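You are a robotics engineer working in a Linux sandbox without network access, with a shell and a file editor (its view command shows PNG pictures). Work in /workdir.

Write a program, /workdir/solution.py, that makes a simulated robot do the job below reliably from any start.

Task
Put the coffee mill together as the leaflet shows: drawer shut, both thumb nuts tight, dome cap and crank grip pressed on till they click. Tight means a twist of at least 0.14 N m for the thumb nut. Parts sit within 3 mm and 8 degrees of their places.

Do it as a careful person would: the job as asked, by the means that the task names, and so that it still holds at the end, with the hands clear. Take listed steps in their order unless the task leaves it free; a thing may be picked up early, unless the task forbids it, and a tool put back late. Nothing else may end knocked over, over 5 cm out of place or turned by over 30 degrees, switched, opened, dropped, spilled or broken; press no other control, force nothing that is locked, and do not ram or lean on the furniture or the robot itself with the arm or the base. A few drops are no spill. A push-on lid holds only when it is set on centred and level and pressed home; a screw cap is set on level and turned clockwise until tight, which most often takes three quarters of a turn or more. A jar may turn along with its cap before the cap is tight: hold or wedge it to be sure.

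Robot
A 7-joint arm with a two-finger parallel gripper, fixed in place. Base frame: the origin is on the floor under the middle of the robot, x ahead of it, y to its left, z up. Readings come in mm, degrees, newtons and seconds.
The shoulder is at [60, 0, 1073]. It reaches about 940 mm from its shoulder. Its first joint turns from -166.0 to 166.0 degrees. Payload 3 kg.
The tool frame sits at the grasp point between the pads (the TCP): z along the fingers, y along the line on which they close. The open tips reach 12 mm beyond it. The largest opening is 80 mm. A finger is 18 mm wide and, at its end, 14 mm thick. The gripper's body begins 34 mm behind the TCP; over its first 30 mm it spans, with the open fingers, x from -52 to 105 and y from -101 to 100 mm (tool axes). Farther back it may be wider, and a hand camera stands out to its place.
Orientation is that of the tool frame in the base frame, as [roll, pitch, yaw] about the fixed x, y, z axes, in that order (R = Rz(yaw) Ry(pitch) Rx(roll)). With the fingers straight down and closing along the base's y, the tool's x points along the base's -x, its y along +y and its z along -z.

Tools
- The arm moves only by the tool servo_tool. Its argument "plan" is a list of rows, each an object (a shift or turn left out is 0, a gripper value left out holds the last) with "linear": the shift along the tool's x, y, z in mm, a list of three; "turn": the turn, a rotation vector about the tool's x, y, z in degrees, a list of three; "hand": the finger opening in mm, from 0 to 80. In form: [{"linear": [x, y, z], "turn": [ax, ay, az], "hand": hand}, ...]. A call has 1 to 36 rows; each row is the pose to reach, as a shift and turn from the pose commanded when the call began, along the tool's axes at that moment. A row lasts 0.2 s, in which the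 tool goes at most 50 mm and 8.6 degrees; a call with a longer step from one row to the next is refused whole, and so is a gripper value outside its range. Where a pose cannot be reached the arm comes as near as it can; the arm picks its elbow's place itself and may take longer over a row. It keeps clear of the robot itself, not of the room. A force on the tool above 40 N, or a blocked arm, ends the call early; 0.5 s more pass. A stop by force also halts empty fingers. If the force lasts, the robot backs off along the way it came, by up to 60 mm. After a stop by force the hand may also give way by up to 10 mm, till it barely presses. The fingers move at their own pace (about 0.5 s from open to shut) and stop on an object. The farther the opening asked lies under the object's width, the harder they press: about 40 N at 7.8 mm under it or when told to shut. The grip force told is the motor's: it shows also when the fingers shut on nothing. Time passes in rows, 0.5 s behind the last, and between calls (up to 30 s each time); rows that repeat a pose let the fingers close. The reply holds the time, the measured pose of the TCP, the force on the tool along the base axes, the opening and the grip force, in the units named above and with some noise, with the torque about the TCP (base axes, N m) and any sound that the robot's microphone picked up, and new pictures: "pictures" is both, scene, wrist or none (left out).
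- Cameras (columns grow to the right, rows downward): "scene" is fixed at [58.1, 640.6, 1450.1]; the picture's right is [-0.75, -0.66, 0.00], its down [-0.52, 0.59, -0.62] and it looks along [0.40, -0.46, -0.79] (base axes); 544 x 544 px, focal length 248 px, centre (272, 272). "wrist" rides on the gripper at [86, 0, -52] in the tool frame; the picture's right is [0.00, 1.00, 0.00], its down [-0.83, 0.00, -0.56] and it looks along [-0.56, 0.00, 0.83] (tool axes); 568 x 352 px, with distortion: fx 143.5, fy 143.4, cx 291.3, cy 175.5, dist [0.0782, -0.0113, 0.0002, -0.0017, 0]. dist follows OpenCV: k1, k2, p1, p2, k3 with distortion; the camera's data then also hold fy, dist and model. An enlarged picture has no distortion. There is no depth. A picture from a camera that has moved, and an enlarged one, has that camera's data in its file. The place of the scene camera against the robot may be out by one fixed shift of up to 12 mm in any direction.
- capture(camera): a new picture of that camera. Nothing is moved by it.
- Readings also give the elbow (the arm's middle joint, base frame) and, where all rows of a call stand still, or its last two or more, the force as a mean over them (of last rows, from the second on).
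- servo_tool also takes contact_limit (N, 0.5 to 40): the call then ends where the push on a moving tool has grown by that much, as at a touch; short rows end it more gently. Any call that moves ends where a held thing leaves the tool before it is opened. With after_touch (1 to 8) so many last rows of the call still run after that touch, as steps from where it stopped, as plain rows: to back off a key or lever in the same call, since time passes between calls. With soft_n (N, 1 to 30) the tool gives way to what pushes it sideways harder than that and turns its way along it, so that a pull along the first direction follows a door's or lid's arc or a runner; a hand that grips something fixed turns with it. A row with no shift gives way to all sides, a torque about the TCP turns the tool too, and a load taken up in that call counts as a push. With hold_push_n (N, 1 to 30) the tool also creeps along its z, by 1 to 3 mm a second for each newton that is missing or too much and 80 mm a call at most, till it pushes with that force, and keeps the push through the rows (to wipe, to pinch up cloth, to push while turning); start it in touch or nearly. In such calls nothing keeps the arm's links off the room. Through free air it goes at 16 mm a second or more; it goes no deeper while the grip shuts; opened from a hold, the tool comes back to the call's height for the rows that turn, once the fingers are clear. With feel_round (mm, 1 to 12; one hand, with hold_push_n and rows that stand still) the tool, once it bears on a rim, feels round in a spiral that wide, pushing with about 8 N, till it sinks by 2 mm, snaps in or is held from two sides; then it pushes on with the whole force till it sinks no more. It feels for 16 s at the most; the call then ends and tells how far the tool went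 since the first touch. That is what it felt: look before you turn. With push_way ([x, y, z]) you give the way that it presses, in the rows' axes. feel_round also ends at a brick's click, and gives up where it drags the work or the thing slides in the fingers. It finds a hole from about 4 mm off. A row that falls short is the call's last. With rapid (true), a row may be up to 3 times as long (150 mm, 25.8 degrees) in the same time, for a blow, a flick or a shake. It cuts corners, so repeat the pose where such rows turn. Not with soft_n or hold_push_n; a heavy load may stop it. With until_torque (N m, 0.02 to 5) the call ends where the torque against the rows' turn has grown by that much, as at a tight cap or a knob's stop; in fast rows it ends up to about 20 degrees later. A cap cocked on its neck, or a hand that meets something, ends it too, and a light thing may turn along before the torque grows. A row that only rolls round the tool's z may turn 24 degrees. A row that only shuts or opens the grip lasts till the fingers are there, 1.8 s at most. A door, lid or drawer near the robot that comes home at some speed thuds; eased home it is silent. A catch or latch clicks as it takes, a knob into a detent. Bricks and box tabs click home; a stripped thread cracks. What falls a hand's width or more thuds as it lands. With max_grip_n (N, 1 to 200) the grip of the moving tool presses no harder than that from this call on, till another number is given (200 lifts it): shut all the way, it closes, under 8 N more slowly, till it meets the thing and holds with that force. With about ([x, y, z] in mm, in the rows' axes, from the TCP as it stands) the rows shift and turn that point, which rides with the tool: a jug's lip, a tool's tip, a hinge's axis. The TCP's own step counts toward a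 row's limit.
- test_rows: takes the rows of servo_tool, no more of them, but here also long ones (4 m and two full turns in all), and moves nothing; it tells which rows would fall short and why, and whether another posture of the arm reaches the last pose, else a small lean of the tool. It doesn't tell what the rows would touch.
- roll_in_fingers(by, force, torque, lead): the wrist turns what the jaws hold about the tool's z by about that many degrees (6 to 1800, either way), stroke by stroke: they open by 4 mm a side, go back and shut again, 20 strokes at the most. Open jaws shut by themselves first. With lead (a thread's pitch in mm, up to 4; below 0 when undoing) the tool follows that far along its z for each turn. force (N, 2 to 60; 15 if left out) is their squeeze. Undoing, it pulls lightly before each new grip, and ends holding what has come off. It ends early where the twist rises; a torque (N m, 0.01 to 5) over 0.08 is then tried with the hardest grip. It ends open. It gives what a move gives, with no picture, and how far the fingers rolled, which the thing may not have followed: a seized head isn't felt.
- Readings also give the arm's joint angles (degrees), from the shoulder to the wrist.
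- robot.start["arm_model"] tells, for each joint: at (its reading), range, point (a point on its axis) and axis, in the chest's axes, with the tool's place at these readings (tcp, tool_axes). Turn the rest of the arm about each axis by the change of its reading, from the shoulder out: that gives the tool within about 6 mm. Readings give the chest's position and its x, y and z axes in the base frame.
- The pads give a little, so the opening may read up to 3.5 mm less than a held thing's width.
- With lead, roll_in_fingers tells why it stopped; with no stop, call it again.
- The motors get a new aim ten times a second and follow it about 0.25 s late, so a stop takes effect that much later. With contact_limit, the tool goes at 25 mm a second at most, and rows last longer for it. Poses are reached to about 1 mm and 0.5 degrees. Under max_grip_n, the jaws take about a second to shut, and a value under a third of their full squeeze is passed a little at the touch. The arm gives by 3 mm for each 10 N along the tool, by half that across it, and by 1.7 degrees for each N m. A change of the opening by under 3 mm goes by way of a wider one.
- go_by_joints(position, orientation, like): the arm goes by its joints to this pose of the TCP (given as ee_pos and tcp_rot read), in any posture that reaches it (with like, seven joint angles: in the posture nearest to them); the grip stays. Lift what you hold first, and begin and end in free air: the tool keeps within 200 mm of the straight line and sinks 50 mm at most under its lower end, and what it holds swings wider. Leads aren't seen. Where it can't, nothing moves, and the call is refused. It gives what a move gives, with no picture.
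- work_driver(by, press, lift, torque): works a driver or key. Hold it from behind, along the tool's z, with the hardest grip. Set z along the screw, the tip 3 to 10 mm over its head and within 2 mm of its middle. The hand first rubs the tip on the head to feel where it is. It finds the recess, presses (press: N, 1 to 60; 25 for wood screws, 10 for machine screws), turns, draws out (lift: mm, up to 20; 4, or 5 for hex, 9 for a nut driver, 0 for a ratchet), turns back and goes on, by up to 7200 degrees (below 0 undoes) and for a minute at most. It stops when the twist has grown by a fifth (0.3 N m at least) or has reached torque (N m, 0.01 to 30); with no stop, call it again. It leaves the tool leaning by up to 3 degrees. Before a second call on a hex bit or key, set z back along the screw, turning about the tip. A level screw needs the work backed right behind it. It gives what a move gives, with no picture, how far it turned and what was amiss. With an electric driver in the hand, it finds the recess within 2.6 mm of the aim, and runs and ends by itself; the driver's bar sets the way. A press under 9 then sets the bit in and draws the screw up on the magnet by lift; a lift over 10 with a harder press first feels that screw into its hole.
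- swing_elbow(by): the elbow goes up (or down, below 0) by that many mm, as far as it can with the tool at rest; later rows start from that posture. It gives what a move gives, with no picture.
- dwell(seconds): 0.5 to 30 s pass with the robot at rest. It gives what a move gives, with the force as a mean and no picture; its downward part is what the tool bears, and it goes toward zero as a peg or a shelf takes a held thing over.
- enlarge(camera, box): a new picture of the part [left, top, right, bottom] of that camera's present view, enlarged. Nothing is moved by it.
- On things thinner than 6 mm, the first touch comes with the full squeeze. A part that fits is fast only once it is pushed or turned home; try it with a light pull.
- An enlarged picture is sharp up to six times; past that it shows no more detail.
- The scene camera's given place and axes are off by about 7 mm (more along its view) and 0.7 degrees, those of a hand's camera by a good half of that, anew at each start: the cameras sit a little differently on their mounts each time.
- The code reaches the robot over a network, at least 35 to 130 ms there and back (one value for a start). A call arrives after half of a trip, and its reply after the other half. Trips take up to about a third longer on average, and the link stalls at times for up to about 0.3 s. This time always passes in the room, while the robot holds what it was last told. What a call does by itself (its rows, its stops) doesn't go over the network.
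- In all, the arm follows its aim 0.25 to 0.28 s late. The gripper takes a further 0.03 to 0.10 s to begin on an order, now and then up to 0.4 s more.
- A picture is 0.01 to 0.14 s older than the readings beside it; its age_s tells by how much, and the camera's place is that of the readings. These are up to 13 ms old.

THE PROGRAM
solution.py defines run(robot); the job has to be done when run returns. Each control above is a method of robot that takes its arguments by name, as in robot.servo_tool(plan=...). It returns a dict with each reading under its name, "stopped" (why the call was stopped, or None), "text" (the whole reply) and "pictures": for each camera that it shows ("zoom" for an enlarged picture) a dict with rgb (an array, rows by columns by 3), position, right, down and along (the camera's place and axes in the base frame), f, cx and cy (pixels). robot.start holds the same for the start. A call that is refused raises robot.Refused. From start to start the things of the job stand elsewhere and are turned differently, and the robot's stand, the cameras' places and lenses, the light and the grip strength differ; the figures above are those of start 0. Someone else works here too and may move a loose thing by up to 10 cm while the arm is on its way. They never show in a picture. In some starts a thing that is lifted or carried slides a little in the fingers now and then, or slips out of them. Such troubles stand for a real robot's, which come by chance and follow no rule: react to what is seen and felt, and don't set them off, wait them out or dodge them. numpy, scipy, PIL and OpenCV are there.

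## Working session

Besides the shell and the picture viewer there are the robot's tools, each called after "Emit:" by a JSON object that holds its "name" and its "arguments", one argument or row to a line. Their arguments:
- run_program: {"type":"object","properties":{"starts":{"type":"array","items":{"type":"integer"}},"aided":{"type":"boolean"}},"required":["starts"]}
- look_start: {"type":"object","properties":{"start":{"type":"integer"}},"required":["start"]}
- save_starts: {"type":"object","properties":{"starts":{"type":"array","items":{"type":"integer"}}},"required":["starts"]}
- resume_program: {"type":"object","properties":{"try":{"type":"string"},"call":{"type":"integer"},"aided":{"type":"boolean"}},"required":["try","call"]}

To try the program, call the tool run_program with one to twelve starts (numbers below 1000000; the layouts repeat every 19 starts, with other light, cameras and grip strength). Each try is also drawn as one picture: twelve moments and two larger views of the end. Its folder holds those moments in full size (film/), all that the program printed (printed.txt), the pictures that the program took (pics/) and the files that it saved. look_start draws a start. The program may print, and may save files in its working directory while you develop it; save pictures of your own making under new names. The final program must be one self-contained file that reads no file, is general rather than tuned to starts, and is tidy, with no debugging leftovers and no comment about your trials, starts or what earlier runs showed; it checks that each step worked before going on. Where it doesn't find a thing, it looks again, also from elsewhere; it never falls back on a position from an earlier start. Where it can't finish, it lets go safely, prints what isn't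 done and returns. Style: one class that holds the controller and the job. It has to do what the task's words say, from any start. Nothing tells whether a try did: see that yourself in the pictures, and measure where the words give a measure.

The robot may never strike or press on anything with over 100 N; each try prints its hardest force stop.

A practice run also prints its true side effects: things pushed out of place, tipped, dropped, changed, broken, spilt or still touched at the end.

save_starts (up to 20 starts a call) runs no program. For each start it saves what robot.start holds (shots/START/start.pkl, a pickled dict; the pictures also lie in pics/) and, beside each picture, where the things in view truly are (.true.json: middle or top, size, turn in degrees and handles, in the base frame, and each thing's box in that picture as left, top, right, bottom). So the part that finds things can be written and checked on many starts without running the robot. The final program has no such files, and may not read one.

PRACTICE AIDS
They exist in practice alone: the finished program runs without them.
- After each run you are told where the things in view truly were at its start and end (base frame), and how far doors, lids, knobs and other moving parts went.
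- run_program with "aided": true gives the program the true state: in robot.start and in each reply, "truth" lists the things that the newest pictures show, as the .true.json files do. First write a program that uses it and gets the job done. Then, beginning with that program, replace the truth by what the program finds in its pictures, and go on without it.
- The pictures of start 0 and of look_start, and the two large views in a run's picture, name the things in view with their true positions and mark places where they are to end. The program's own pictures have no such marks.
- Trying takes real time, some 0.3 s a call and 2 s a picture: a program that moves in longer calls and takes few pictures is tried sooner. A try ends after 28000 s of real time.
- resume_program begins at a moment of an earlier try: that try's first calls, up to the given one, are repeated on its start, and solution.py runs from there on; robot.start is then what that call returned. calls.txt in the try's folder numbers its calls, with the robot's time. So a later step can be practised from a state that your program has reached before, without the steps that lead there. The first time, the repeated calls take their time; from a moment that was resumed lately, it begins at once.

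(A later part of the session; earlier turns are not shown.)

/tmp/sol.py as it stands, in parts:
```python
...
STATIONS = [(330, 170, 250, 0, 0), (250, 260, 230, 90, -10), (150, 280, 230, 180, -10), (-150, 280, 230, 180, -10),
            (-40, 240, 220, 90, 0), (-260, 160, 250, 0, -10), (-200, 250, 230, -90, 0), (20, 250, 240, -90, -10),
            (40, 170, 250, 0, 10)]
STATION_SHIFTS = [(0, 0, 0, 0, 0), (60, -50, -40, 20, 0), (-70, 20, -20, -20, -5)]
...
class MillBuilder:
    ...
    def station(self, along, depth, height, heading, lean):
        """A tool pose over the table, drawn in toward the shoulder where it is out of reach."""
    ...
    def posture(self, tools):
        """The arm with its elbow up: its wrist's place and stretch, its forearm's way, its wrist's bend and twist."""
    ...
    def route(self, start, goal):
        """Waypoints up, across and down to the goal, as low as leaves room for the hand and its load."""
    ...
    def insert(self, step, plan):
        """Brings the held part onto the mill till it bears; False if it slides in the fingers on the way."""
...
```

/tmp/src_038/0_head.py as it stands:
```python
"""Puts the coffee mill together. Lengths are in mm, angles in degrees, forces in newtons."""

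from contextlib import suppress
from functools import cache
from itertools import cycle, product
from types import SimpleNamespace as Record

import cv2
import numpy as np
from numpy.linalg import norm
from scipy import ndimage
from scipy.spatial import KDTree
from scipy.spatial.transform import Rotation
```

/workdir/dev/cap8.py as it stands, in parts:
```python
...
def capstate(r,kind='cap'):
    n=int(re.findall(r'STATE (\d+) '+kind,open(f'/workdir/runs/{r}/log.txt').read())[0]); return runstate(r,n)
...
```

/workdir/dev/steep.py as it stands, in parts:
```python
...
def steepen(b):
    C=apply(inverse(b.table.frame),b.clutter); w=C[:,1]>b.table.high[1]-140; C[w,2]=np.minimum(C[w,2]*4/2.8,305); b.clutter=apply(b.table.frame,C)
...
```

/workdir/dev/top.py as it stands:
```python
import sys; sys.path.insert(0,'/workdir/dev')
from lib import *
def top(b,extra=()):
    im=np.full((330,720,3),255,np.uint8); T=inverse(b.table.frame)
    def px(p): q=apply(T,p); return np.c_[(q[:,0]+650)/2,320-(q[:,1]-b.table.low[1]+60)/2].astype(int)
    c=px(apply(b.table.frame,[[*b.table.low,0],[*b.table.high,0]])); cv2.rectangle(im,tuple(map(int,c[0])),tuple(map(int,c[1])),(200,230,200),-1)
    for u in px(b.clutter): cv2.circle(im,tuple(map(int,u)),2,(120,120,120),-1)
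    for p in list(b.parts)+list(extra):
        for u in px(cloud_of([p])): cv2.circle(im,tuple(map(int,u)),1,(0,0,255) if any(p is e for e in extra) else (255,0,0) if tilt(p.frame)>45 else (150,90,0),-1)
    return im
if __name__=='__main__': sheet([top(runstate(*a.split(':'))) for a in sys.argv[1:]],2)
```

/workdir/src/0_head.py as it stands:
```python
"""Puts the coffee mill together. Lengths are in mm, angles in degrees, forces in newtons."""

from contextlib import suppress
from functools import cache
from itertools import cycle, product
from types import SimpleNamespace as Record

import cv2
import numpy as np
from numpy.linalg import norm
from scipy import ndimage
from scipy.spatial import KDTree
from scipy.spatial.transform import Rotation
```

```bash
cd /workdir && export OMP_NUM_THREADS=1 OPENBLAS_NUM_THREADS=1; cat > /tmp/t.py <<'E'
import sys,os; sys.path.insert(0,'/workdir/dev')
from steep import *
for r in ('035_start117','040_start402'):
 for kind in ('hopper','grip'):
  for st in (0,1):
    b=capstate(r,kind)
    if st: steepen(b)
    S=[b.station(*s) for sh in STATION_SHIFTS for s in np.add(STATIONS,sh)]; bad=[]
    for i,(a,c) in enumerate(zip(S,S[1:]+S[:1])):
        try: b.route(a,c)
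        except RuntimeError: bad.append((i,round(float(b.posture(a).stretch)),round(float(b.posture(c).stretch))))
    print(r,kind,st,bad)
E
python3 /tmp/t.py
```

```text
035_start117 hopper 0 [(22, 667, 716)]
035_start117 hopper 1 [(22, 667, 716)]
035_start117 grip 0 [(22, 669, 717)]
035_start117 grip 1 [(22, 669, 717)]
040_start402 hopper 0 [(22, 668, 716)]
040_start402 hopper 1 [(22, 668, 716)]
040_start402 grip 0 [(22, 669, 717)]
040_start402 grip 1 [(22, 669, 717)]
```

```bash
cd /workdir && ls && ls src dev && grep -n "def station" -A32 src/m1_motion.py
```

```text
dev
pics
runs
shots
solution.py
src
start0
dev:
acc.py
base.py
bias.py
build.py
cal.pkl
cap8.py
capm.py
det.py
dr.py
ed.py
endoff.py
exp1.py
fallen.py
fallen0.pkl
fallen1.pkl
fs.py
h_a.py
h_b.py
h_drop.py
h_ex.py
h_log.py
h_nut.py
h_survey.py
h_tip.py
h_tip2.py
he.py
hl.py
holds.py
hyp.py
lay.py
lib.py
lk.py
m1.py
m2.py
m3.py
maps.py
meas.py
mont.py
nuts.py
off.py
orth.py
pics.py
pl.py
q.py
rank.py
seg.sh
sh.sh
slips.py
solution_036.py
st.py
steep.py
sw.py
tb.py
tidy.py
tl.sh
top.py
why.py
why2.py

src:
0_head.py
a_geometry.py
b_shapes.py
c_pictures.py
d_fitting.py
e_finding.py
g_hand.py
m1_motion.py
m2_seeing.py
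m3_planning.py
m4_job.py
141:    def station(self, along, depth, height, heading, lean):
142-        """A tool pose over the table, drawn in toward the shoulder where it is out of reach."""
143-        table = self.table
144-        along += apply(inverse(table.frame), self.shoulder)[0]
145-        reach = apply(table.frame, (along, table.low[1] + depth, height)) - self.shoulder
146-        reach[:2] *= min(1, 740 / norm(reach[:2]))
147-        tool = hand_pose(self.shoulder + reach, bearing(reach) + heading, lean)
148-        return moved(tool, max(0, cloud_of(self.parts)[:, 2].max(initial=0) + 50 - tool[2, 3]) * UP)
149-
150-    def lift_elbow(self):
151-        """Brings a drooping elbow back over the line from shoulder to wrist."""
152-        aside = unit(np.cross(UP, self.posture(self.tool).wrist - self.shoulder))
153-        if abs((self.reading["elbow"] - self.shoulder) @ aside) > 60:
154-            self.act("swing_elbow", self.aim, by=300)
155-
156-    def unwind(self):
157-        """Gives the arm its plain posture again once the upper arm or the forearm has rolled far."""
158-        if abs(self.reading["joint angles"][2]) > 45 or abs(self.reading["joint angles"][4]) > 100:
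159-            home = self.station(0, 130, 320, 0, 0)
160-            with suppress(RuntimeError):
161-                self.travel(home)
162-            require(self.tool[2, 3] > cloud_of(self.others())[:, 2].max() + 100, "the arm has no room to unwind")
163-            self.act("go_by_joints", position=home[:3, 3].tolist(),
164-                     orientation=Rotation.from_matrix(home[:3, :3]).as_euler("xyz", degrees=True).tolist(),
165-                     like=[float(bearing(home[:3, 3] - self.shoulder)), -10, 0, 130, 0, 55, 0])
166-
```

```bash
cd /workdir && grep -n "def survey" -A60 src/m2_seeing.py; grep -n "station(" src/*.py
```

```text
131:    def survey(self, kinds):
132-        """Looks the table over, each time from other places, till these kinds of part are found."""
133-        views = []
134-        for _ in STATION_SHIFTS:
135-            if not self.held:
136-                self.set_fingers(80)
137-            for station in np.add(STATIONS, next(self.station_shifts)):
138-                self.travel(self.station(*station))
139-                views += self.look_round()
140-            known = self.others()
141-            self.take_stock(views[-70:])
142-            for part in self.others(*known):
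143-                part.doubtful = True
144-            if all(self.part(kind) for kind in kinds):
145-                return
146-        raise LookupError(f"the {name_of(next(kind for kind in kinds if not self.part(kind)))} is not to be found")
147-
148-    def examine(self, part):
149-        """Where there is room, looks closely at a round part from several sides to tell how it lies."""
150-        spot, views, part.doubtful = np.r_[middle_of(part)[:2], cloud_of([part])[:, 2].max() + 30], [], False
151-        tools = self.poses_over(spot, heading_of(self.aim), 80, self.parts, 100)
152-        if len(tools) < 2:
153-            return
154-        self.set_fingers(80)
155-        for tool in tools[:5]:
156-            self.travel(tool)
157-            views.append(self.look_at((cloud_of([part]) + 16 * CORNERS[:, None] * (1, 1, 0)).reshape(-1, 3)))
158-        seen = settle(part, self.table.frame[2, 3], views, self.others(part))
159-        self.note("examine", part.kind, seen.score, middle_of(seen) - middle_of(part), tilt(part.frame), tilt(seen.frame))
160-        part.frame, part.slack = seen.frame, seen.slack
161-        if seen.score < LIKELY:
162-            self.forget(part)
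163-            raise RuntimeError(f"the {name_of(part.kind)} is not where it was")
164-
165-    def sight(self, part, tolerance=0):
166-        """Refits a loose part from where the hand is; a change within the tolerance is not taken up."""
167-        view, others, before = self.look_at(cloud_of([part])), self.others(part), part.frame
168-        if len(edges_in_sight(view, part, others)[0]) > 0.3 * len(edges_in_sight(view, part, [])[0]):
169-            require(track(part, [view], others), f"the {name_of(part.kind)} is not where it was")
170-        if norm((part.frame - before)[:3, 3]) < tolerance:
171-            part.frame = before
172-
173-    def sight_mill(self):
174-        require(self.track_mill(), "the mill is not where it was")
175-
176-    def mill_mark(self):
177-        """The part by which the mill's place is best told."""
178-        return self.part("hopper", fitted=True) or self.part("case")
179-
180-    def shift_mill(self, frame):
181-        """Takes the case and all that is fitted to it to where its mark is seen."""
182-        change = frame @ inverse(self.mill_mark().frame)
183-        spot = self.mill_mark().frame[:3, 3]
184-        change = pose((*frame[:2, 3], spot[2]), bearing(change[:3, 0]) * UP) @ pose(-spot)
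185-        for part in self.parts:
186-            if part.step or part.kind == "case":
187-                part.frame = change @ part.frame
188-
189-    def track_mill(self, views=None):
190-        """Follows the mill's small moves; False if it is plainly not about where it was."""
191-        mark = self.mill_mark()
src/m1_motion.py:141:    def station(self, along, depth, height, heading, lean):
src/m1_motion.py:159:            home = self.station(0, 130, 320, 0, 0)
src/m2_seeing.py:49:            self.move(self.station(*station))
src/m2_seeing.py:138:                self.travel(self.station(*station))
```

```bash
cd /workdir && cat src/m1_motion.py; grep -n "STATION" -A4 src/0_head.py src/g_hand.py | head -40; cat dev/st.py
```

```text
# ---------------------------------------------------------------- the controller and the job

USUAL_TABLE_HEIGHT = 740
ATTEMPTS = 12
AWKWARD = 10

# Places to look from: along the table, in from its front edge, over it, and the hand's heading and lean.
STATIONS = [(330, 170, 250, 0, 0), (250, 260, 230, 90, -10), (150, 280, 230, 180, -10), (-150, 280, 230, 180, -10),
            (-40, 240, 220, 90, 0), (-260, 160, 250, 0, -10), (-200, 250, 230, -90, 0), (20, 250, 240, -90, -10),
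            (40, 170, 250, 0, 10)]
STATION_SHIFTS = [(0, 0, 0, 0, 0), (60, -50, -40, 20, 0), (-70, 20, -20, -20, -5)]

# Ways to cross the table: how far from the wall, how near the shoulder, and whether with the hand upright.
DETOURS = [(), (170, 730), (170, 730, True), (240, 640), (240, 640, True), (330, 500), (330, 500, True)]

# Where to try a part again, beside its line, if it does not go on.
PECKS = np.r_[np.zeros((2, 3)), revolve(1.3, 0.0, np.radians([0, 180, 60, 240, 120, 300]))]


def require(condition, trouble):
    if not condition:
        raise RuntimeError(trouble)


def name_of(kind):
    return NAMES.get(kind, kind)


class MillBuilder:
    """Finds the parts with the hand camera and fits them in the leaflet's order."""

    def __init__(self, robot):
        self.robot = robot
        self.reading = robot.dwell(seconds=0.5)
        self.shoulder = np.add(robot.start["chest position"], robot.start["arm_model"]["point"][0])
        self.lens = make_view(robot.capture(camera="wrist")["pictures"]["wrist"])
        self.reading_bias = np.zeros(3)
        self.mount = inverse(self.tool) @ self.lens.told
        self.mount_error = np.eye(4)
        self.aim = self.tool
        self.table = self.tone = None
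        self.clutter = np.zeros((0, 3))
        self.parts = []
        self.held = self.in_hand = None
        self.shunned = []
        self.station_shifts = cycle(STATION_SHIFTS)
        self.sounds = ""

    # ------------------------------------------------------------ moving

    @property
    def tool(self):
        turn = Rotation.from_euler("xyz", self.reading["tcp_rot"], degrees=True).as_rotvec(degrees=True)
        return pose(self.reading["ee_pos"] + self.reading_bias, turn)

    def act(self, control, goal=None, **arguments):
        """Calls a control and keeps track of the commanded pose, round which the measured one scatters."""
        self.reading = getattr(self.robot, control)(**arguments)
        self.aim = self.tool
        if goal is not None and not self.reading["stopped"]:
            self.aim = moved(self.tool, 0.7 * np.clip((goal - self.tool)[:3, 3], -0.9, 0.9),
                             0.7 * np.clip(turn_between(self.tool, goal), -0.15, 0.15))
        self.sounds += str(self.reading.get("heard", ""))
        if self.held and self.reading["opening"] < 0.5 * HOLDS[self.held.kind][0]:
            self.lose_hold()
        return self.reading

    def lose_hold(self):
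        part, self.held = self.held, None
        self.forget(part)
        raise RuntimeError(f"the {name_of(part.kind)} left the fingers")

    def rows(self, path):
        origin = inverse(self.aim)
        return [dict(linear=(origin @ tool)[:3, 3].tolist(), turn=turn_between(np.eye(4), origin @ tool).tolist())
                for tool in path]

    def wrist_twist(self, tools):
        """How far the last joint is from the middle of its range."""
        return wrap(heading_of(tools) - bearing(tools[..., :3, 3] - self.shoulder) - 45)

    def wound_heading(self, tool):
        """The tool's heading, counted so that it does not jump within the wrist's range."""
        return self.wrist_twist(tool) + bearing(tool[:3, 3] - self.shoulder) + 45

    def line(self, start, end, step=40, turn_step=7.5):
        """Tool poses on a straight line, turning the way round that the wrist allows."""
        first, last = [np.r_[tool[:3, 3], turn_between(DOWN, pose(turn=-heading_of(tool) * UP) @ tool)[:2],
                             self.wound_heading(tool)] for tool in (start, end)]
        count = int(max(norm((last - first)[:3]) / step, norm((last - first)[3:]) / turn_step)) + 1
        return [pose(row[:3], (0, 0, row[5])) @ pose(turn=(*row[3:5], 0)) @ DOWN
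                for row in np.linspace(first, last, count + 1)[1:]]

    def follow(self, path, **options):
        """Runs along tool poses and comes to rest; tells whether nothing stopped the tool."""
        for first in range(0, len(path), 35):
            start, piece = self.aim, path[first:first + 35]
            if self.act("servo_tool", piece[-1], plan=self.rows(piece + piece[-1:]), **options)["stopped"]:
                return False
            if norm((self.tool - piece[-1])[:3, 3]) > 12 or norm(turn_between(self.tool, piece[-1])) > 3:
                self.shunned.append(path[-1])
                self.act("servo_tool", plan=self.rows(self.line(self.aim, start, 25)[:36]))
                raise RuntimeError("the arm fell short")
        return True

    def move(self, goal, step=40):
        require(self.follow(self.line(self.aim, goal, step)), "the hand met something on its way")

    def feel(self, goal, force, step=2):
        """Moves slowly and stops at a touch; tells whether the way was free."""
        return self.follow(self.line(self.aim, goal, step), contact_limit=force)

    def creep(self, goal, force=4):
        """Moves slowly along a way that should be free; a goal that it cannot come near is shunned from then on."""
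        if not self.feel(goal, force, 3) and norm((self.tool - goal)[:3, 3]) > 4:
            self.shunned.append(goal)
            raise RuntimeError("something is in the hand's way")

    def rise(self, height=40):
        self.move(moved(self.aim, height * UP), 10)

    def twist(self, angle, step, **options):
        """Turns the upright tool about its own axis; tells whether nothing stopped it."""
        angles = np.linspace(0, angle, int(abs(angle) / step) + 2)[1:]
        return self.follow([moved(self.aim, turn=turn * UP) for turn in angles], **options)

    def travel(self, goal):
        for waypoint in self.route(self.aim, goal):
            if norm(waypoint - self.aim) > 2 or norm(turn_between(self.aim, waypoint)) > 1:
                self.move(waypoint, 30 if self.held else 40)
                self.lift_elbow()

    def set_fingers(self, opening):
        self.act("servo_tool", self.aim, plan=[dict(hand=float(min(opening, 80)))] * 3)

    def ease_fingers(self, opening):
        """Narrows the opening in small steps, so as to push what is in the way and not to strike it."""
        openings = np.arange(opening, self.reading["opening"] - 3, 4)[::-1]
        self.act("servo_tool", self.aim, plan=[dict(hand=float(opening)) for opening in openings for _ in range(2)])

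    def station(self, along, depth, height, heading, lean):
        """A tool pose over the table, drawn in toward the shoulder where it is out of reach."""
        table = self.table
        along += apply(inverse(table.frame), self.shoulder)[0]
        reach = apply(table.frame, (along, table.low[1] + depth, height)) - self.shoulder
        reach[:2] *= min(1, 740 / norm(reach[:2]))
        tool = hand_pose(self.shoulder + reach, bearing(reach) + heading, lean)
        return moved(tool, max(0, cloud_of(self.parts)[:, 2].max(initial=0) + 50 - tool[2, 3]) * UP)

    def lift_elbow(self):
        """Brings a drooping elbow back over the line from shoulder to wrist."""
        aside = unit(np.cross(UP, self.posture(self.tool).wrist - self.shoulder))
        if abs((self.reading["elbow"] - self.shoulder) @ aside) > 60:
            self.act("swing_elbow", self.aim, by=300)

    def unwind(self):
        """Gives the arm its plain posture again once the upper arm or the forearm has rolled far."""
        if abs(self.reading["joint angles"][2]) > 45 or abs(self.reading["joint angles"][4]) > 100:
            home = self.station(0, 130, 320, 0, 0)
            with suppress(RuntimeError):
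                self.travel(home)
            require(self.tool[2, 3] > cloud_of(self.others())[:, 2].max() + 100, "the arm has no room to unwind")
            self.act("go_by_joints", position=home[:3, 3].tolist(),
                     orientation=Rotation.from_matrix(home[:3, :3]).as_euler("xyz", degrees=True).tolist(),
                     like=[float(bearing(home[:3, 3] - self.shoulder)), -10, 0, 130, 0, 55, 0])

import sys,glob,re,collections
run=sys.argv[1]; what=sys.argv[2:]
D=collections.defaultdict(list)
num=lambda l:[float(x) for x in re.findall(r'-?\d+\.?\d*(?:e[-+]\d+)?',l)]
f=lambda x:f'{x:.1f}'.replace('-0.0','0').replace('0.0','0') if abs(x)<.05 else f'{x:.1f}'
for d in sorted(glob.glob(f'/workdir/runs/{run}_start*'),key=lambda d:int(d.split('start')[1])):
    s=d.split('start')[1]
    for l in open(d+'/log.txt'):
        w=l.split(); n=num(l)
        if not w: continue
        if w[0]=='short': D['short',w[1]].append(f'{s}:{f(n[0])}'+(f'({f((n[1]**2+n[2]**2)**.5)})' if n[1] else ''))
        if w[0]=='inspect': D['inspect',w[1]].append(f'{s}:{n[0]:.2f}'.replace(':0.',':.')+f'/{f((n[1]**2+n[2]**2)**.5)}/{f(n[3])}/{sum(x*x for x in n[4:7])**.5:.0f}')
        if w[0]=='shut': D['short','shut'].append(f'{s}:{f(n[0])}')
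for k,v in D.items():
    if k[0] in what: print(*k,*v)
```

```bash
cd /workdir && cat src/m3_planning.py
```

```text
    # ------------------------------------------------------------ planning

    def posture(self, tools):
        """The arm with its elbow up: its wrist's place and stretch, its forearm's way, its wrist's bend and twist."""
        along = tools[..., :3, 2]
        flange = tools[..., :3, 3] - HAND_LENGTH * along - self.shoulder
        outward, bends = unit(np.cross(along, np.cross(UP, flange))), []
        for _ in range(2):
            wrist = flange - WRIST_OFFSET * outward
            stretch = norm(wrist, axis=-1, keepdims=True)
            dip = np.arccos(np.clip((stretch ** 2 + FOREARM ** 2 - UPPER_ARM ** 2) / (2 * stretch * FOREARM), -1, 1))
            forearm = (wrist / stretch * np.cos(dip + FOREARM_SET)
                       - unit(np.cross(wrist, np.cross(UP, wrist))) * np.sin(dip + FOREARM_SET))
            bends.append(np.degrees(np.arctan2((forearm * outward).sum(-1), (forearm * along).sum(-1))))
            outward = unit(np.cross(along, np.cross(forearm, along)))
        return Record(wrist=self.shoulder + wrist, stretch=stretch[..., 0], forearm=forearm, bend=bends[0],
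                      twist=wrap(bearing(np.einsum("...i,...ij->...j", outward, tools[..., :3, :3])) + 135))

    def forearm(self, tool):
        """Middles of balls round the forearm, which bulges to the left."""
        arm = self.posture(tool)
        ways = [-arm.forearm, unit(np.cross(arm.forearm, tool[:3, 2]))]
        return arm.wrist + np.array([(0, 0), (70, 0), (140, 20), (0, 78), (70, 60)]) @ ways

    def strain(self, tools):
        """How awkward poses are for the arm; infinite where they are out of reach."""
        arm = self.posture(tools)
        twist = np.maximum(np.abs(self.wrist_twist(tools)), np.abs(arm.twist) + np.maximum(0, 30 - arm.bend))
        excess = [(twist - 115) / 20, (arm.stretch - 670) / 12, (350 - arm.stretch) / 20, (20 - arm.bend) / 4]
        cost = tilt(tools @ DOWN) / 12 + np.maximum(0, excess).sum(0)
        for failed in self.shunned:
            near = norm((tools - failed)[..., :2, 3], axis=-1) < 40
            cost = cost + 30 * (near & (norm((tools - failed)[..., :3, :3], axis=(-2, -1)) < 0.6))
        return np.where((twist < 153) & (arm.stretch > 250) & (arm.stretch < ARM_LENGTH), cost, np.inf)

    def gaps(self, tool, opening, obstacles):
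        """The room to spare between each piece of the hand and forearm and the obstacles, table and wall."""
        middles, halves, margins = hand_boxes(opening)
        corners = apply(inverse(self.table.frame) @ tool, middles[:, None] + CORNERS * halves[:, None])
        heights = corners[..., 2].min(1) - np.r_[0, 0, margins[2:]]
        floor = self.table.frame[2, 3] + min(heights[:2].min() - 0.3, heights[2:].min() - 10)
        obstacles = obstacles[np.searchsorted(obstacles[:, 2], floor):]
        local = apply(inverse(tool), obstacles)
        local = local[(np.abs(local[:, 0] - 23) < 100) & (np.abs(local[:, 1] + 11) < 135)]
        gaps = np.minimum(box_distances(local, middles, halves), self.table.high[1] - 10 - corners[..., 1].max(1))
        forearm = self.forearm(tool)
        high = obstacles[np.searchsorted(obstacles[:, 2], forearm[:, 2].min() - ARM_RADIUS - 10):]
        return np.r_[gaps[:2] - margins[:2], np.minimum(gaps - margins, heights)[2:],
                     box_distances(high, forearm, np.zeros(3)) - ARM_RADIUS]

    def tightness(self, tool, opening, obstacles, lenient=False):
        """How cramped a pose is for the hand; infinite if it does not fit. Leniency gives up a little of the gaps."""
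        gaps = self.gaps(tool, opening, obstacles)
        if gaps.min() < (-1.2 if self.held or lenient else 0):
            return np.inf
        return 3 * (np.maximum(0, 1 - gaps / 10) ** 2 + np.maximum(0, -gaps)).sum()

    def obstacles(self, parts, margin=0):
        """Points on these parts and on all else, which the margin takes to be farther off the wall; lowest first."""
        points = np.r_[self.clutter - margin * self.table.frame[:3, 1], cloud_of(parts)]
        return points[np.argsort(points[:, 2])]

    def route(self, start, goal):
        """Waypoints up, across and down to the goal, as low as leaves room for the hand and its load."""
        obstacles, table = self.obstacles(self.others()), self.table

        def drawn_in(tool, height, from_wall=0, radius=1000, upright=False):
            spot = apply(inverse(table.frame), tool[:3, 3])
            reach = apply(table.frame, (spot[0], min(spot[1], table.high[1] - from_wall), height)) - self.shoulder
            reach[:2] *= min(1, radius / norm(reach[:2]))
            tool = hand_pose(tool[:3, 3], heading_of(tool)) if upright else tool
            return moved(tool, self.shoulder + reach - tool[:3, 3])

        def is_free(tool, room, bend):
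            sunk, arm = moved(tool, -8 * UP), self.posture(tool)
            return (arm.stretch < ARM_LENGTH and arm.bend > bend
                    and self.gaps(sunk, self.reading["opening"], obstacles).min() > room
                    and (not self.held or gap_round(self.held.body, sunk @ self.in_hand, obstacles) > 5))

        lowest = max(start[2, 3], goal[2, 3]) - table.frame[2, 3]
        for room, rise, detour in product((5, -1), range(0, 260, 25), DETOURS):
            height = max(lowest, 0 if self.held or room < 0 else 170) + rise
            way = [drawn_in(start, height), drawn_in(start, height, *detour),
                   drawn_in(goal, height, *detour), drawn_in(goal, height)]
            bends = (-90, 8 if room > 0 and norm(start - goal) > 80 else -90, -90)
            if all(is_free(tool, room, bend) for *ends, bend in zip(way, way[1:], bends)
                   for tool in self.line(*ends, 12, 6)):
                return way + [goal]
        raise RuntimeError("no free way leads there")

    def seats(self, step, case):
        """The poses in which a part sits as the leaflet shows."""
        spacing = 15 if SHAPES[step.kind].round else 180 if step.kind == "hopper" else 360
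        return [case @ step.seat @ pose(turn=(0, 0, spin)) for spin in range(0, 360, spacing)]

    def approach(self, pick, width, obstacles, with_part, fine):
        """The least cramped way to set the open fingers round a part: its cost, the opening and a sideways offset.

        From an offset, which must not lie downhill, one finger sweeps the part in as the hand shuts."""
        ways = [(self.tightness(pick, width + spare, with_part, fine) + (14 - spare) / 7, width + spare, 0)
                for spare in (14, 7)]
        for offset in [side * (73 - width) / 2 for side in (-1, 1) if fine and side * pick[2, 1] > -0.04]:
            tool = pick @ pose((0, offset, 0))
            cramps = [self.tightness(tool, 80, with_part, True)]
            if cramps[0] < np.inf:
                cramps += [self.tightness(tool, opening, obstacles, True) for opening in np.arange(width, 70, 14)]
            ways.append((max(cramps) + (66 - width) / 7, 80, offset))
        return min(ways)

    def plan(self, part, seats, obstacles, entry=(0, 0, 0), fine=False):
        """The easiest grasp from which the part can go to one of the seats, or None; a held part keeps its grasp."""
        width, best = HOLDS[part.kind][0], Record(cost=np.inf)
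        picks, at_pick, at_place = grasps(part, fine), {}, {}
        strains = self.strain(picks)[:, None]
        if part is self.held:
            picks, at_pick, strains = (part.frame @ inverse(self.in_hand))[None], {0: (0, 0, 0)}, 0
        with_part = np.r_[obstacles, cloud_of([part])]
        with_part = with_part[np.argsort(with_part[:, 2])]
        places = np.array(seats) @ inverse(part.frame) @ picks[:, None]
        strains = (strains + np.maximum(self.strain(places), self.strain(pose(entry) @ places))
                   + np.abs(self.wrist_twist(places) - self.wrist_twist(picks)[:, None]) / 200)
        strains[places[..., 2, 2] > -0.55] = np.inf
        for index, turn in zip(*np.unravel_index(np.argsort(strains, None), strains.shape)):
            pick, place, cost = picks[index], places[index, turn], strains[index, turn]
            if cost + 2 >= best.cost:
                break
            if index not in at_pick:
                at_pick[index] = self.approach(pick, width, obstacles, with_part, fine)
            cramp, opening, offset = at_pick[index]
            if cost + cramp >= best.cost:
                continue
            key = tuple(np.rint(place * (50, 50, 50, 1)).flat)
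            if key not in at_place:
                at_place[key] = max(self.tightness(tool, width + 8, obstacles) for tool in (place, pose(entry) @ place))
            if cost + cramp + at_place[key] < best.cost:
                best = Record(cost=cost + cramp + at_place[key], part=part, pick=pick, place=place, opening=opening,
                              offset=pose((0, offset, 0)), seat=place @ inverse(pick) @ part.frame)
        return best if best.cost < np.inf else None

    def plan_step(self, step, part, case, others, fine=False):
        """Plans one step of the leaflet for a case at this pose, among these other parts."""
        obstacles, seats, entry = self.obstacles(others, -5 * fine), self.seats(step, case), case[:3, :3] @ step.entry
        if step.kind == "drawer":
            beside = self.obstacles([other for other in others if other.kind != "case"])
            if in_drawer_way(apply(inverse(case), beside)).any():
                return None
            seats, entry = [seats[0] @ pose((0, -DRAWER_LEFT_OUT, 1))], entry * 0.8
        return self.plan(part, seats, obstacles, entry, fine)

    def best_plan(self, step):
        """A plan for the held part, or else for the handiest of the loose parts that suit the step; or None."""
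        parts = [self.held] if self.held else self.parts
        for fine in (False, True):
            plans = [self.plan_step(step, part, self.part("case").frame, self.others(part), fine)
                     for part in parts if part.kind == step.kind and not part.step]
            if any(plans):
                return min(filter(None, plans), key=lambda plan: plan.cost)
        return None

    def plan_aside(self, part, sites):
        """A plan for setting a part down away from these poses of the case, as nearly upright as one grasp allows.

        What has to stay on its side gets a quarter turn, so that the hand can come at it another way."""
        table, obstacles = self.table, self.obstacles(self.others(part))
        kept_free = [make_part("case", site) for site in sites] + [make_part("drawer", sites[-1] @ pose((0, -130, 0)))]
        spots = apply(table.frame, lattice(*map(steps, table.low + 75, table.high - 110, (20, 20)), [0]))
        rooms = KDTree(np.r_[obstacles, cloud_of(kept_free)][:, :2]).query(spots[:, :2])[0] - norm(part.body.high[:2])
        efforts = (norm(spots - middle_of(part), axis=1) / 12 - np.minimum(rooms, 70)
                   + np.maximum(0, np.abs(norm((spots - self.shoulder)[:, :2], axis=1) - 570) - 150))
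        tips = [np.eye(4)]
        if tilt(part.frame) > 30:
            tips += sorted((tip for tip in resting_tips(part.kind) if 78 < tilt(tip) < 135), key=tilt)
            off_tall = KDTree(obstacles[obstacles[:, 2] > table.frame[2, 3] + 50, :2]).query(spots[:, :2])[0]
            off_wall = table.high[1] - apply(inverse(table.frame), spots)[:, 1]
            efforts -= np.minimum(np.minimum(off_tall, off_wall), 190) / 2
        spots = spots[[index for index in np.argsort(efforts) if rooms[index] > 0][:12:3]]
        if part.kind == "spindle":
            tips.reverse()
        spins = np.arange(-135, 46 if part.kind == "drawer" else 225, 30)
        leans = (0, 12, -12, 24, -24) if part.body.round else [0]
        for tip, lean, fine, spot in product(tips, leans, (False, True), spots):
            leaning = grounded(part.body, tip @ pose(turn=(0, lean, 0)))
            seats = [pose(spot, spin * UP) @ leaning for spin in spins + bearing(spot - self.shoulder)]
            if tilt(tip) and abs(tilt(tip) - tilt(part.frame)) < 30:
                seats = [seat for seat in seats if 50 < wrap(bearing(seat[:3, 2]) - bearing(part.frame[:3, 2])) < 130]
            plan = self.plan(part, seats, obstacles, 30 * UP, fine)
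            if plan:
                plan.rest = plan.seat @ inverse(leaning) @ grounded(part.body, tip)
                return plan
        raise RuntimeError(f"the hand cannot get at the {name_of(part.kind)}")

    def poses_over(self, spot, heading, opening, others, leeway=0):
        """Upright tool poses at a spot, or within the leeway over it, with room for the hand; the handiest first."""
        obstacles, turns = self.obstacles(others), range(-160, 161, 40)
        for rise in range(0, leeway + 1, 25):
            tools = [hand_pose(spot + rise * UP, heading + turn) for turn in turns]
            costs = [abs(turn) / 20 + self.strain(tool) + self.tightness(tool, opening, obstacles)
                     for turn, tool in zip(turns, tools)]
            if np.isfinite(costs).sum() > 2:
                break
        return [tools[index] for index in np.argsort(costs) if costs[index] < np.inf]

    def nut_stroke(self, step, case, obstacles):
        """The widest span of headings, from high to low, through which the hand can turn a seated nut."""
        spot = apply(case @ step.seat, (HOLDS["nut"][1][0] + tip_depth(0)) * UP)
        headings = bearing(case[:3, 3] - spot) + np.arange(45, -46, -5)
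        tools = [hand_pose(spot, heading) for heading in headings]
        return headings[largest_patch(np.array([self.strain(tool) + self.tightness(tool, 30, obstacles) < np.inf
                                                for tool in tools]))]

    def site_cost(self, site, loose, limit):
        """How hard it would be to fit these parts with the case at this pose; infinite over the limit."""
        mill, total = [make_part("case", site)], 0
        for step in LEAFLET:
            part = next((part for part in loose if part.kind == step.kind), None)
            loose = [other for other in loose if other is not part]
            if part and tilt(part.frame) < 45:
                plan = self.plan_step(step, part, site, mill + loose)
                total += plan.cost if plan else np.inf if step.kind == "drawer" else 60
            if step.kind == "nut":
                total += 300 / (1 + len(self.nut_stroke(step, site, self.obstacles(mill + loose, 15))))
            if total >= limit:
                return np.inf
            mill.append(make_part(step.kind, site @ step.seat))
        return total

    def sites(self):
        """Poses for the case on the table, each with the parts that would have to make way; the handiest first."""
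        case, table, ranked = self.part("case"), self.table, []
        loose = [part for part in self.others(case) if part.kind not in ("block", "spindle")
                 and self.plan(part, [part.frame], self.obstacles(self.others(part)))]
        fixed = self.obstacles(self.others(case, *loose))
        clouds = [thin(fixed[fixed[:, 2] < table.frame[2, 3] + 40], 12)] + [thin(cloud_of([part]), 6) for part in loose]
        points, owners = np.concatenate(clouds), np.repeat(range(-1, len(loose)), list(map(len, clouds)))
        stays = ~np.isin(owners, [index for index, part in enumerate(loose) if part.kind == "drawer"])
        shifts = lattice(*[range(-200, 201, 20)] * 2, [0])
        shifts = shifts[KDTree(fixed[:, :2]).query(case.frame[:2, 3] + shifts[:, :2])[0] > 72]
        for shift, turn in product(shifts, range(-170, 181, 10)):
            site = moved(case.frame, shift, turn * UP)
            on_table = apply(inverse(table.frame) @ site, np.r_[68 * CORNERS, [[0, -130, 0]]])[:, :2]
            if (on_table > table.low + 30).all() and (on_table < table.high - 25).all():
                local = apply(inverse(site), points)
                rooms = np.abs(local[:, :2]).max(1) - 68
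                hit = np.unique(owners[(rooms < 5) | stays & in_drawer_way(local)])
                effort = (norm(shift) / 60 + abs(turn) / 120 - rooms[~np.isin(owners, hit)].min(initial=60) / 15
                          + max(0, norm(site[:2, 3] - self.shoulder[:2]) - 660) / 20 + 3 * len(hit))
                if -1 not in hit:
                    ranked.append((effort, site, [loose[index] for index in hit]))
        return [entry[1:] for entry in sorted(ranked, key=lambda entry: entry[0])]

    def low_way(self, case, plan, obstacles):
        """The poses through which the case goes to its new site, as low over the table as is free."""
        turn = self.wound_heading(plan.place) - self.wound_heading(plan.pick)
        shift = (plan.seat - case.frame)[:3, 3]
        for lift in (6, 12, 21, 27, 45):
            way = [moved(case.frame, share * shift + lift * UP, share * turn * UP) for share in np.linspace(0, 1, 33)]
            high = obstacles[obstacles[:, 2] > case.frame[2, 3] + lift - 5] + 5 * UP
            room = min(6, gap_round(case.body, way[0], high) - 0.5)
            if all(gap_round(case.body, frame, high) > max(room, 0)
                   and self.gaps(frame @ inverse(case.frame) @ plan.pick, 40, obstacles).min() > 0 for frame in way):
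                return way
        return None

    def plan_site(self):
        """A plan for moving the case to where the job is easiest, or None if it is best left in place."""
        case, best, tried, rated = self.part("case"), None, [], 0
        limit = self.site_cost(case.frame, self.others(case), np.inf) - 15
        for site, in_the_way in self.sites():
            if any(norm((site - other)[:3, 3]) < 45 and site[:3, 0] @ other[:3, 0] > 0.9 for other in tried):
                continue
            tried.append(site)
            loose = self.others(case, *in_the_way)
            plan = self.plan(case, [site], self.obstacles(loose))
            way = plan and self.low_way(case, plan, self.obstacles(loose))
            if way:
                effort = (way[0] - site)[2, 3] / 3 + norm((way[0] - site)[:2, 3]) / 25 + 25 * len(in_the_way)
                cost, rated = effort + self.site_cost(site, loose, limit - effort), rated + 1
                if cost < limit:
                    best, limit, plan.way, plan.in_the_way = plan, cost, way, in_the_way
            if rated >= (12 if limit < 100 else 24 if limit < 200 else 60):
                break
        return best
```

```bash
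cd /workdir && cat dev/lay.py; cat dev/cap8.py; ls -t dev | head -8
```

```text
import json,glob,numpy as np,cv2
from scipy.spatial.transform import Rotation as R
def truth(s):
    T={}
    out=[]
    for f in sorted(glob.glob(f'/workdir/shots/{s}/**/*.true.json',recursive=True)):
        d=json.load(open(f)); d=d.get('things',d) if isinstance(d,dict) else d
        for t in d:
            k=(t['name'],tuple(t['centre'])) if 'centre' in t else None
            if k and k not in T: T[k]=t; out.append(t)
    return out
if __name__=='__main__':
  ims=[]
  for s in range(19):
    im=np.full((260,400,3),255,np.uint8); a=np.radians(90 if s==7 else 45); n=np.array([np.cos(a),np.sin(a)]); r=np.array([n[1],-n[0]])
    P=lambda p:(int(200+p@r*.33),int(330-p@n*.33-40))
    cv2.circle(im,P(np.array([60,0])),int(800*.33),(200,200,200))
    for t in truth(s):
        c=np.array(t['centre'][:2]); sz=np.array(t['size'][:2])/2; Q=R.from_euler('z',t['yaw'],degrees=True).as_matrix()[:2,:2]
        pts=np.array([P(c+Q@(sz*k)) for k in ([1,1],[1,-1],[-1,-1],[-1,1])]); cv2.polylines(im,[pts],True,(0,0,0))
        nm=t['name'].split()[-1]
        if nm=='case': cv2.line(im,P(c+Q@[0,-60]),P(c+Q@[0,-177]),(0,0,255),2)
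        cv2.putText(im,nm[:3],P(c),0,.33,(255,0,0))
    cv2.putText(im,str(s),(3,14),0,.5,(0,120,0)); cv2.rectangle(im,(0,0),(399,259),(0,0,0)); ims.append(im)
  ims.append(ims[0]*0+255)
  cv2.imwrite('/tmp/a.png',np.vstack([np.hstack(ims[i:i+4]) for i in range(0,20,4)]))
  print([ (t['name'],t['centre'],t['size'],t['yaw']) for t in truth(0)])
import sys,re; sys.path.insert(0,'/workdir/dev')
from top import *
def capstate(r,kind='cap'):
    n=int(re.findall(r'STATE (\d+) '+kind,open(f'/workdir/runs/{r}/log.txt').read())[0]); return runstate(r,n)
if __name__=='__main__':
  for r in sys.argv[1:]:
    b=capstate(r); p=b.part('cap'); T=inverse(b.table.frame); c=apply(T,middle_of(p)); C=apply(T,b.clutter)-c*(1,1,0); C=C[(C[:,0]>0)&(C[:,0]<150)]
    print(r,'wall',b.table.high[1]-c[1],'leaflet x',C[:,0].min(),'foot y',C[:,1].min(),'block',apply(T@b.part('block').frame,[[85,60,0],[-85,60,0],[85,-60,0],[-85,-60,0]])[:,:2].ravel()-np.tile(c[:2],4))
    print([(z,round(C[np.abs(C[:,2]-z)<6,1].min())) for z in (10,50,100,150,200,250)])
    ob=b.obstacles(b.others(p)); picks=grasps(p,True); picks=picks[np.isfinite(b.strain(picks))]; res=[]
    for pk in picks:
        for op,off in ((25.8,0),(80,27.1),(80,-27.1)):
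            t=pk@pose((0,off,0)); g=b.gaps(t,op,ob)
            if g.min()>-9 and off: g=np.min([g]+[b.gaps(t,o,ob) for o in (21,40,60)],0)
            res.append((g.min(),g.argmin(),(g<0).sum(),round(wrap(heading_of(T@pk))),round(np.degrees(np.arcsin(pk[2,0]))),off,round((T@pk)[2,3],1)))
    res.sort(key=lambda x:(-round(x[0],1),x[2]))
    for x in res[:8]: print(np.round(x,1))
steep.py
cap8.py
h_tip2.py
h_ex.py
capm.py
slips.py
tl.sh
endoff.py
```

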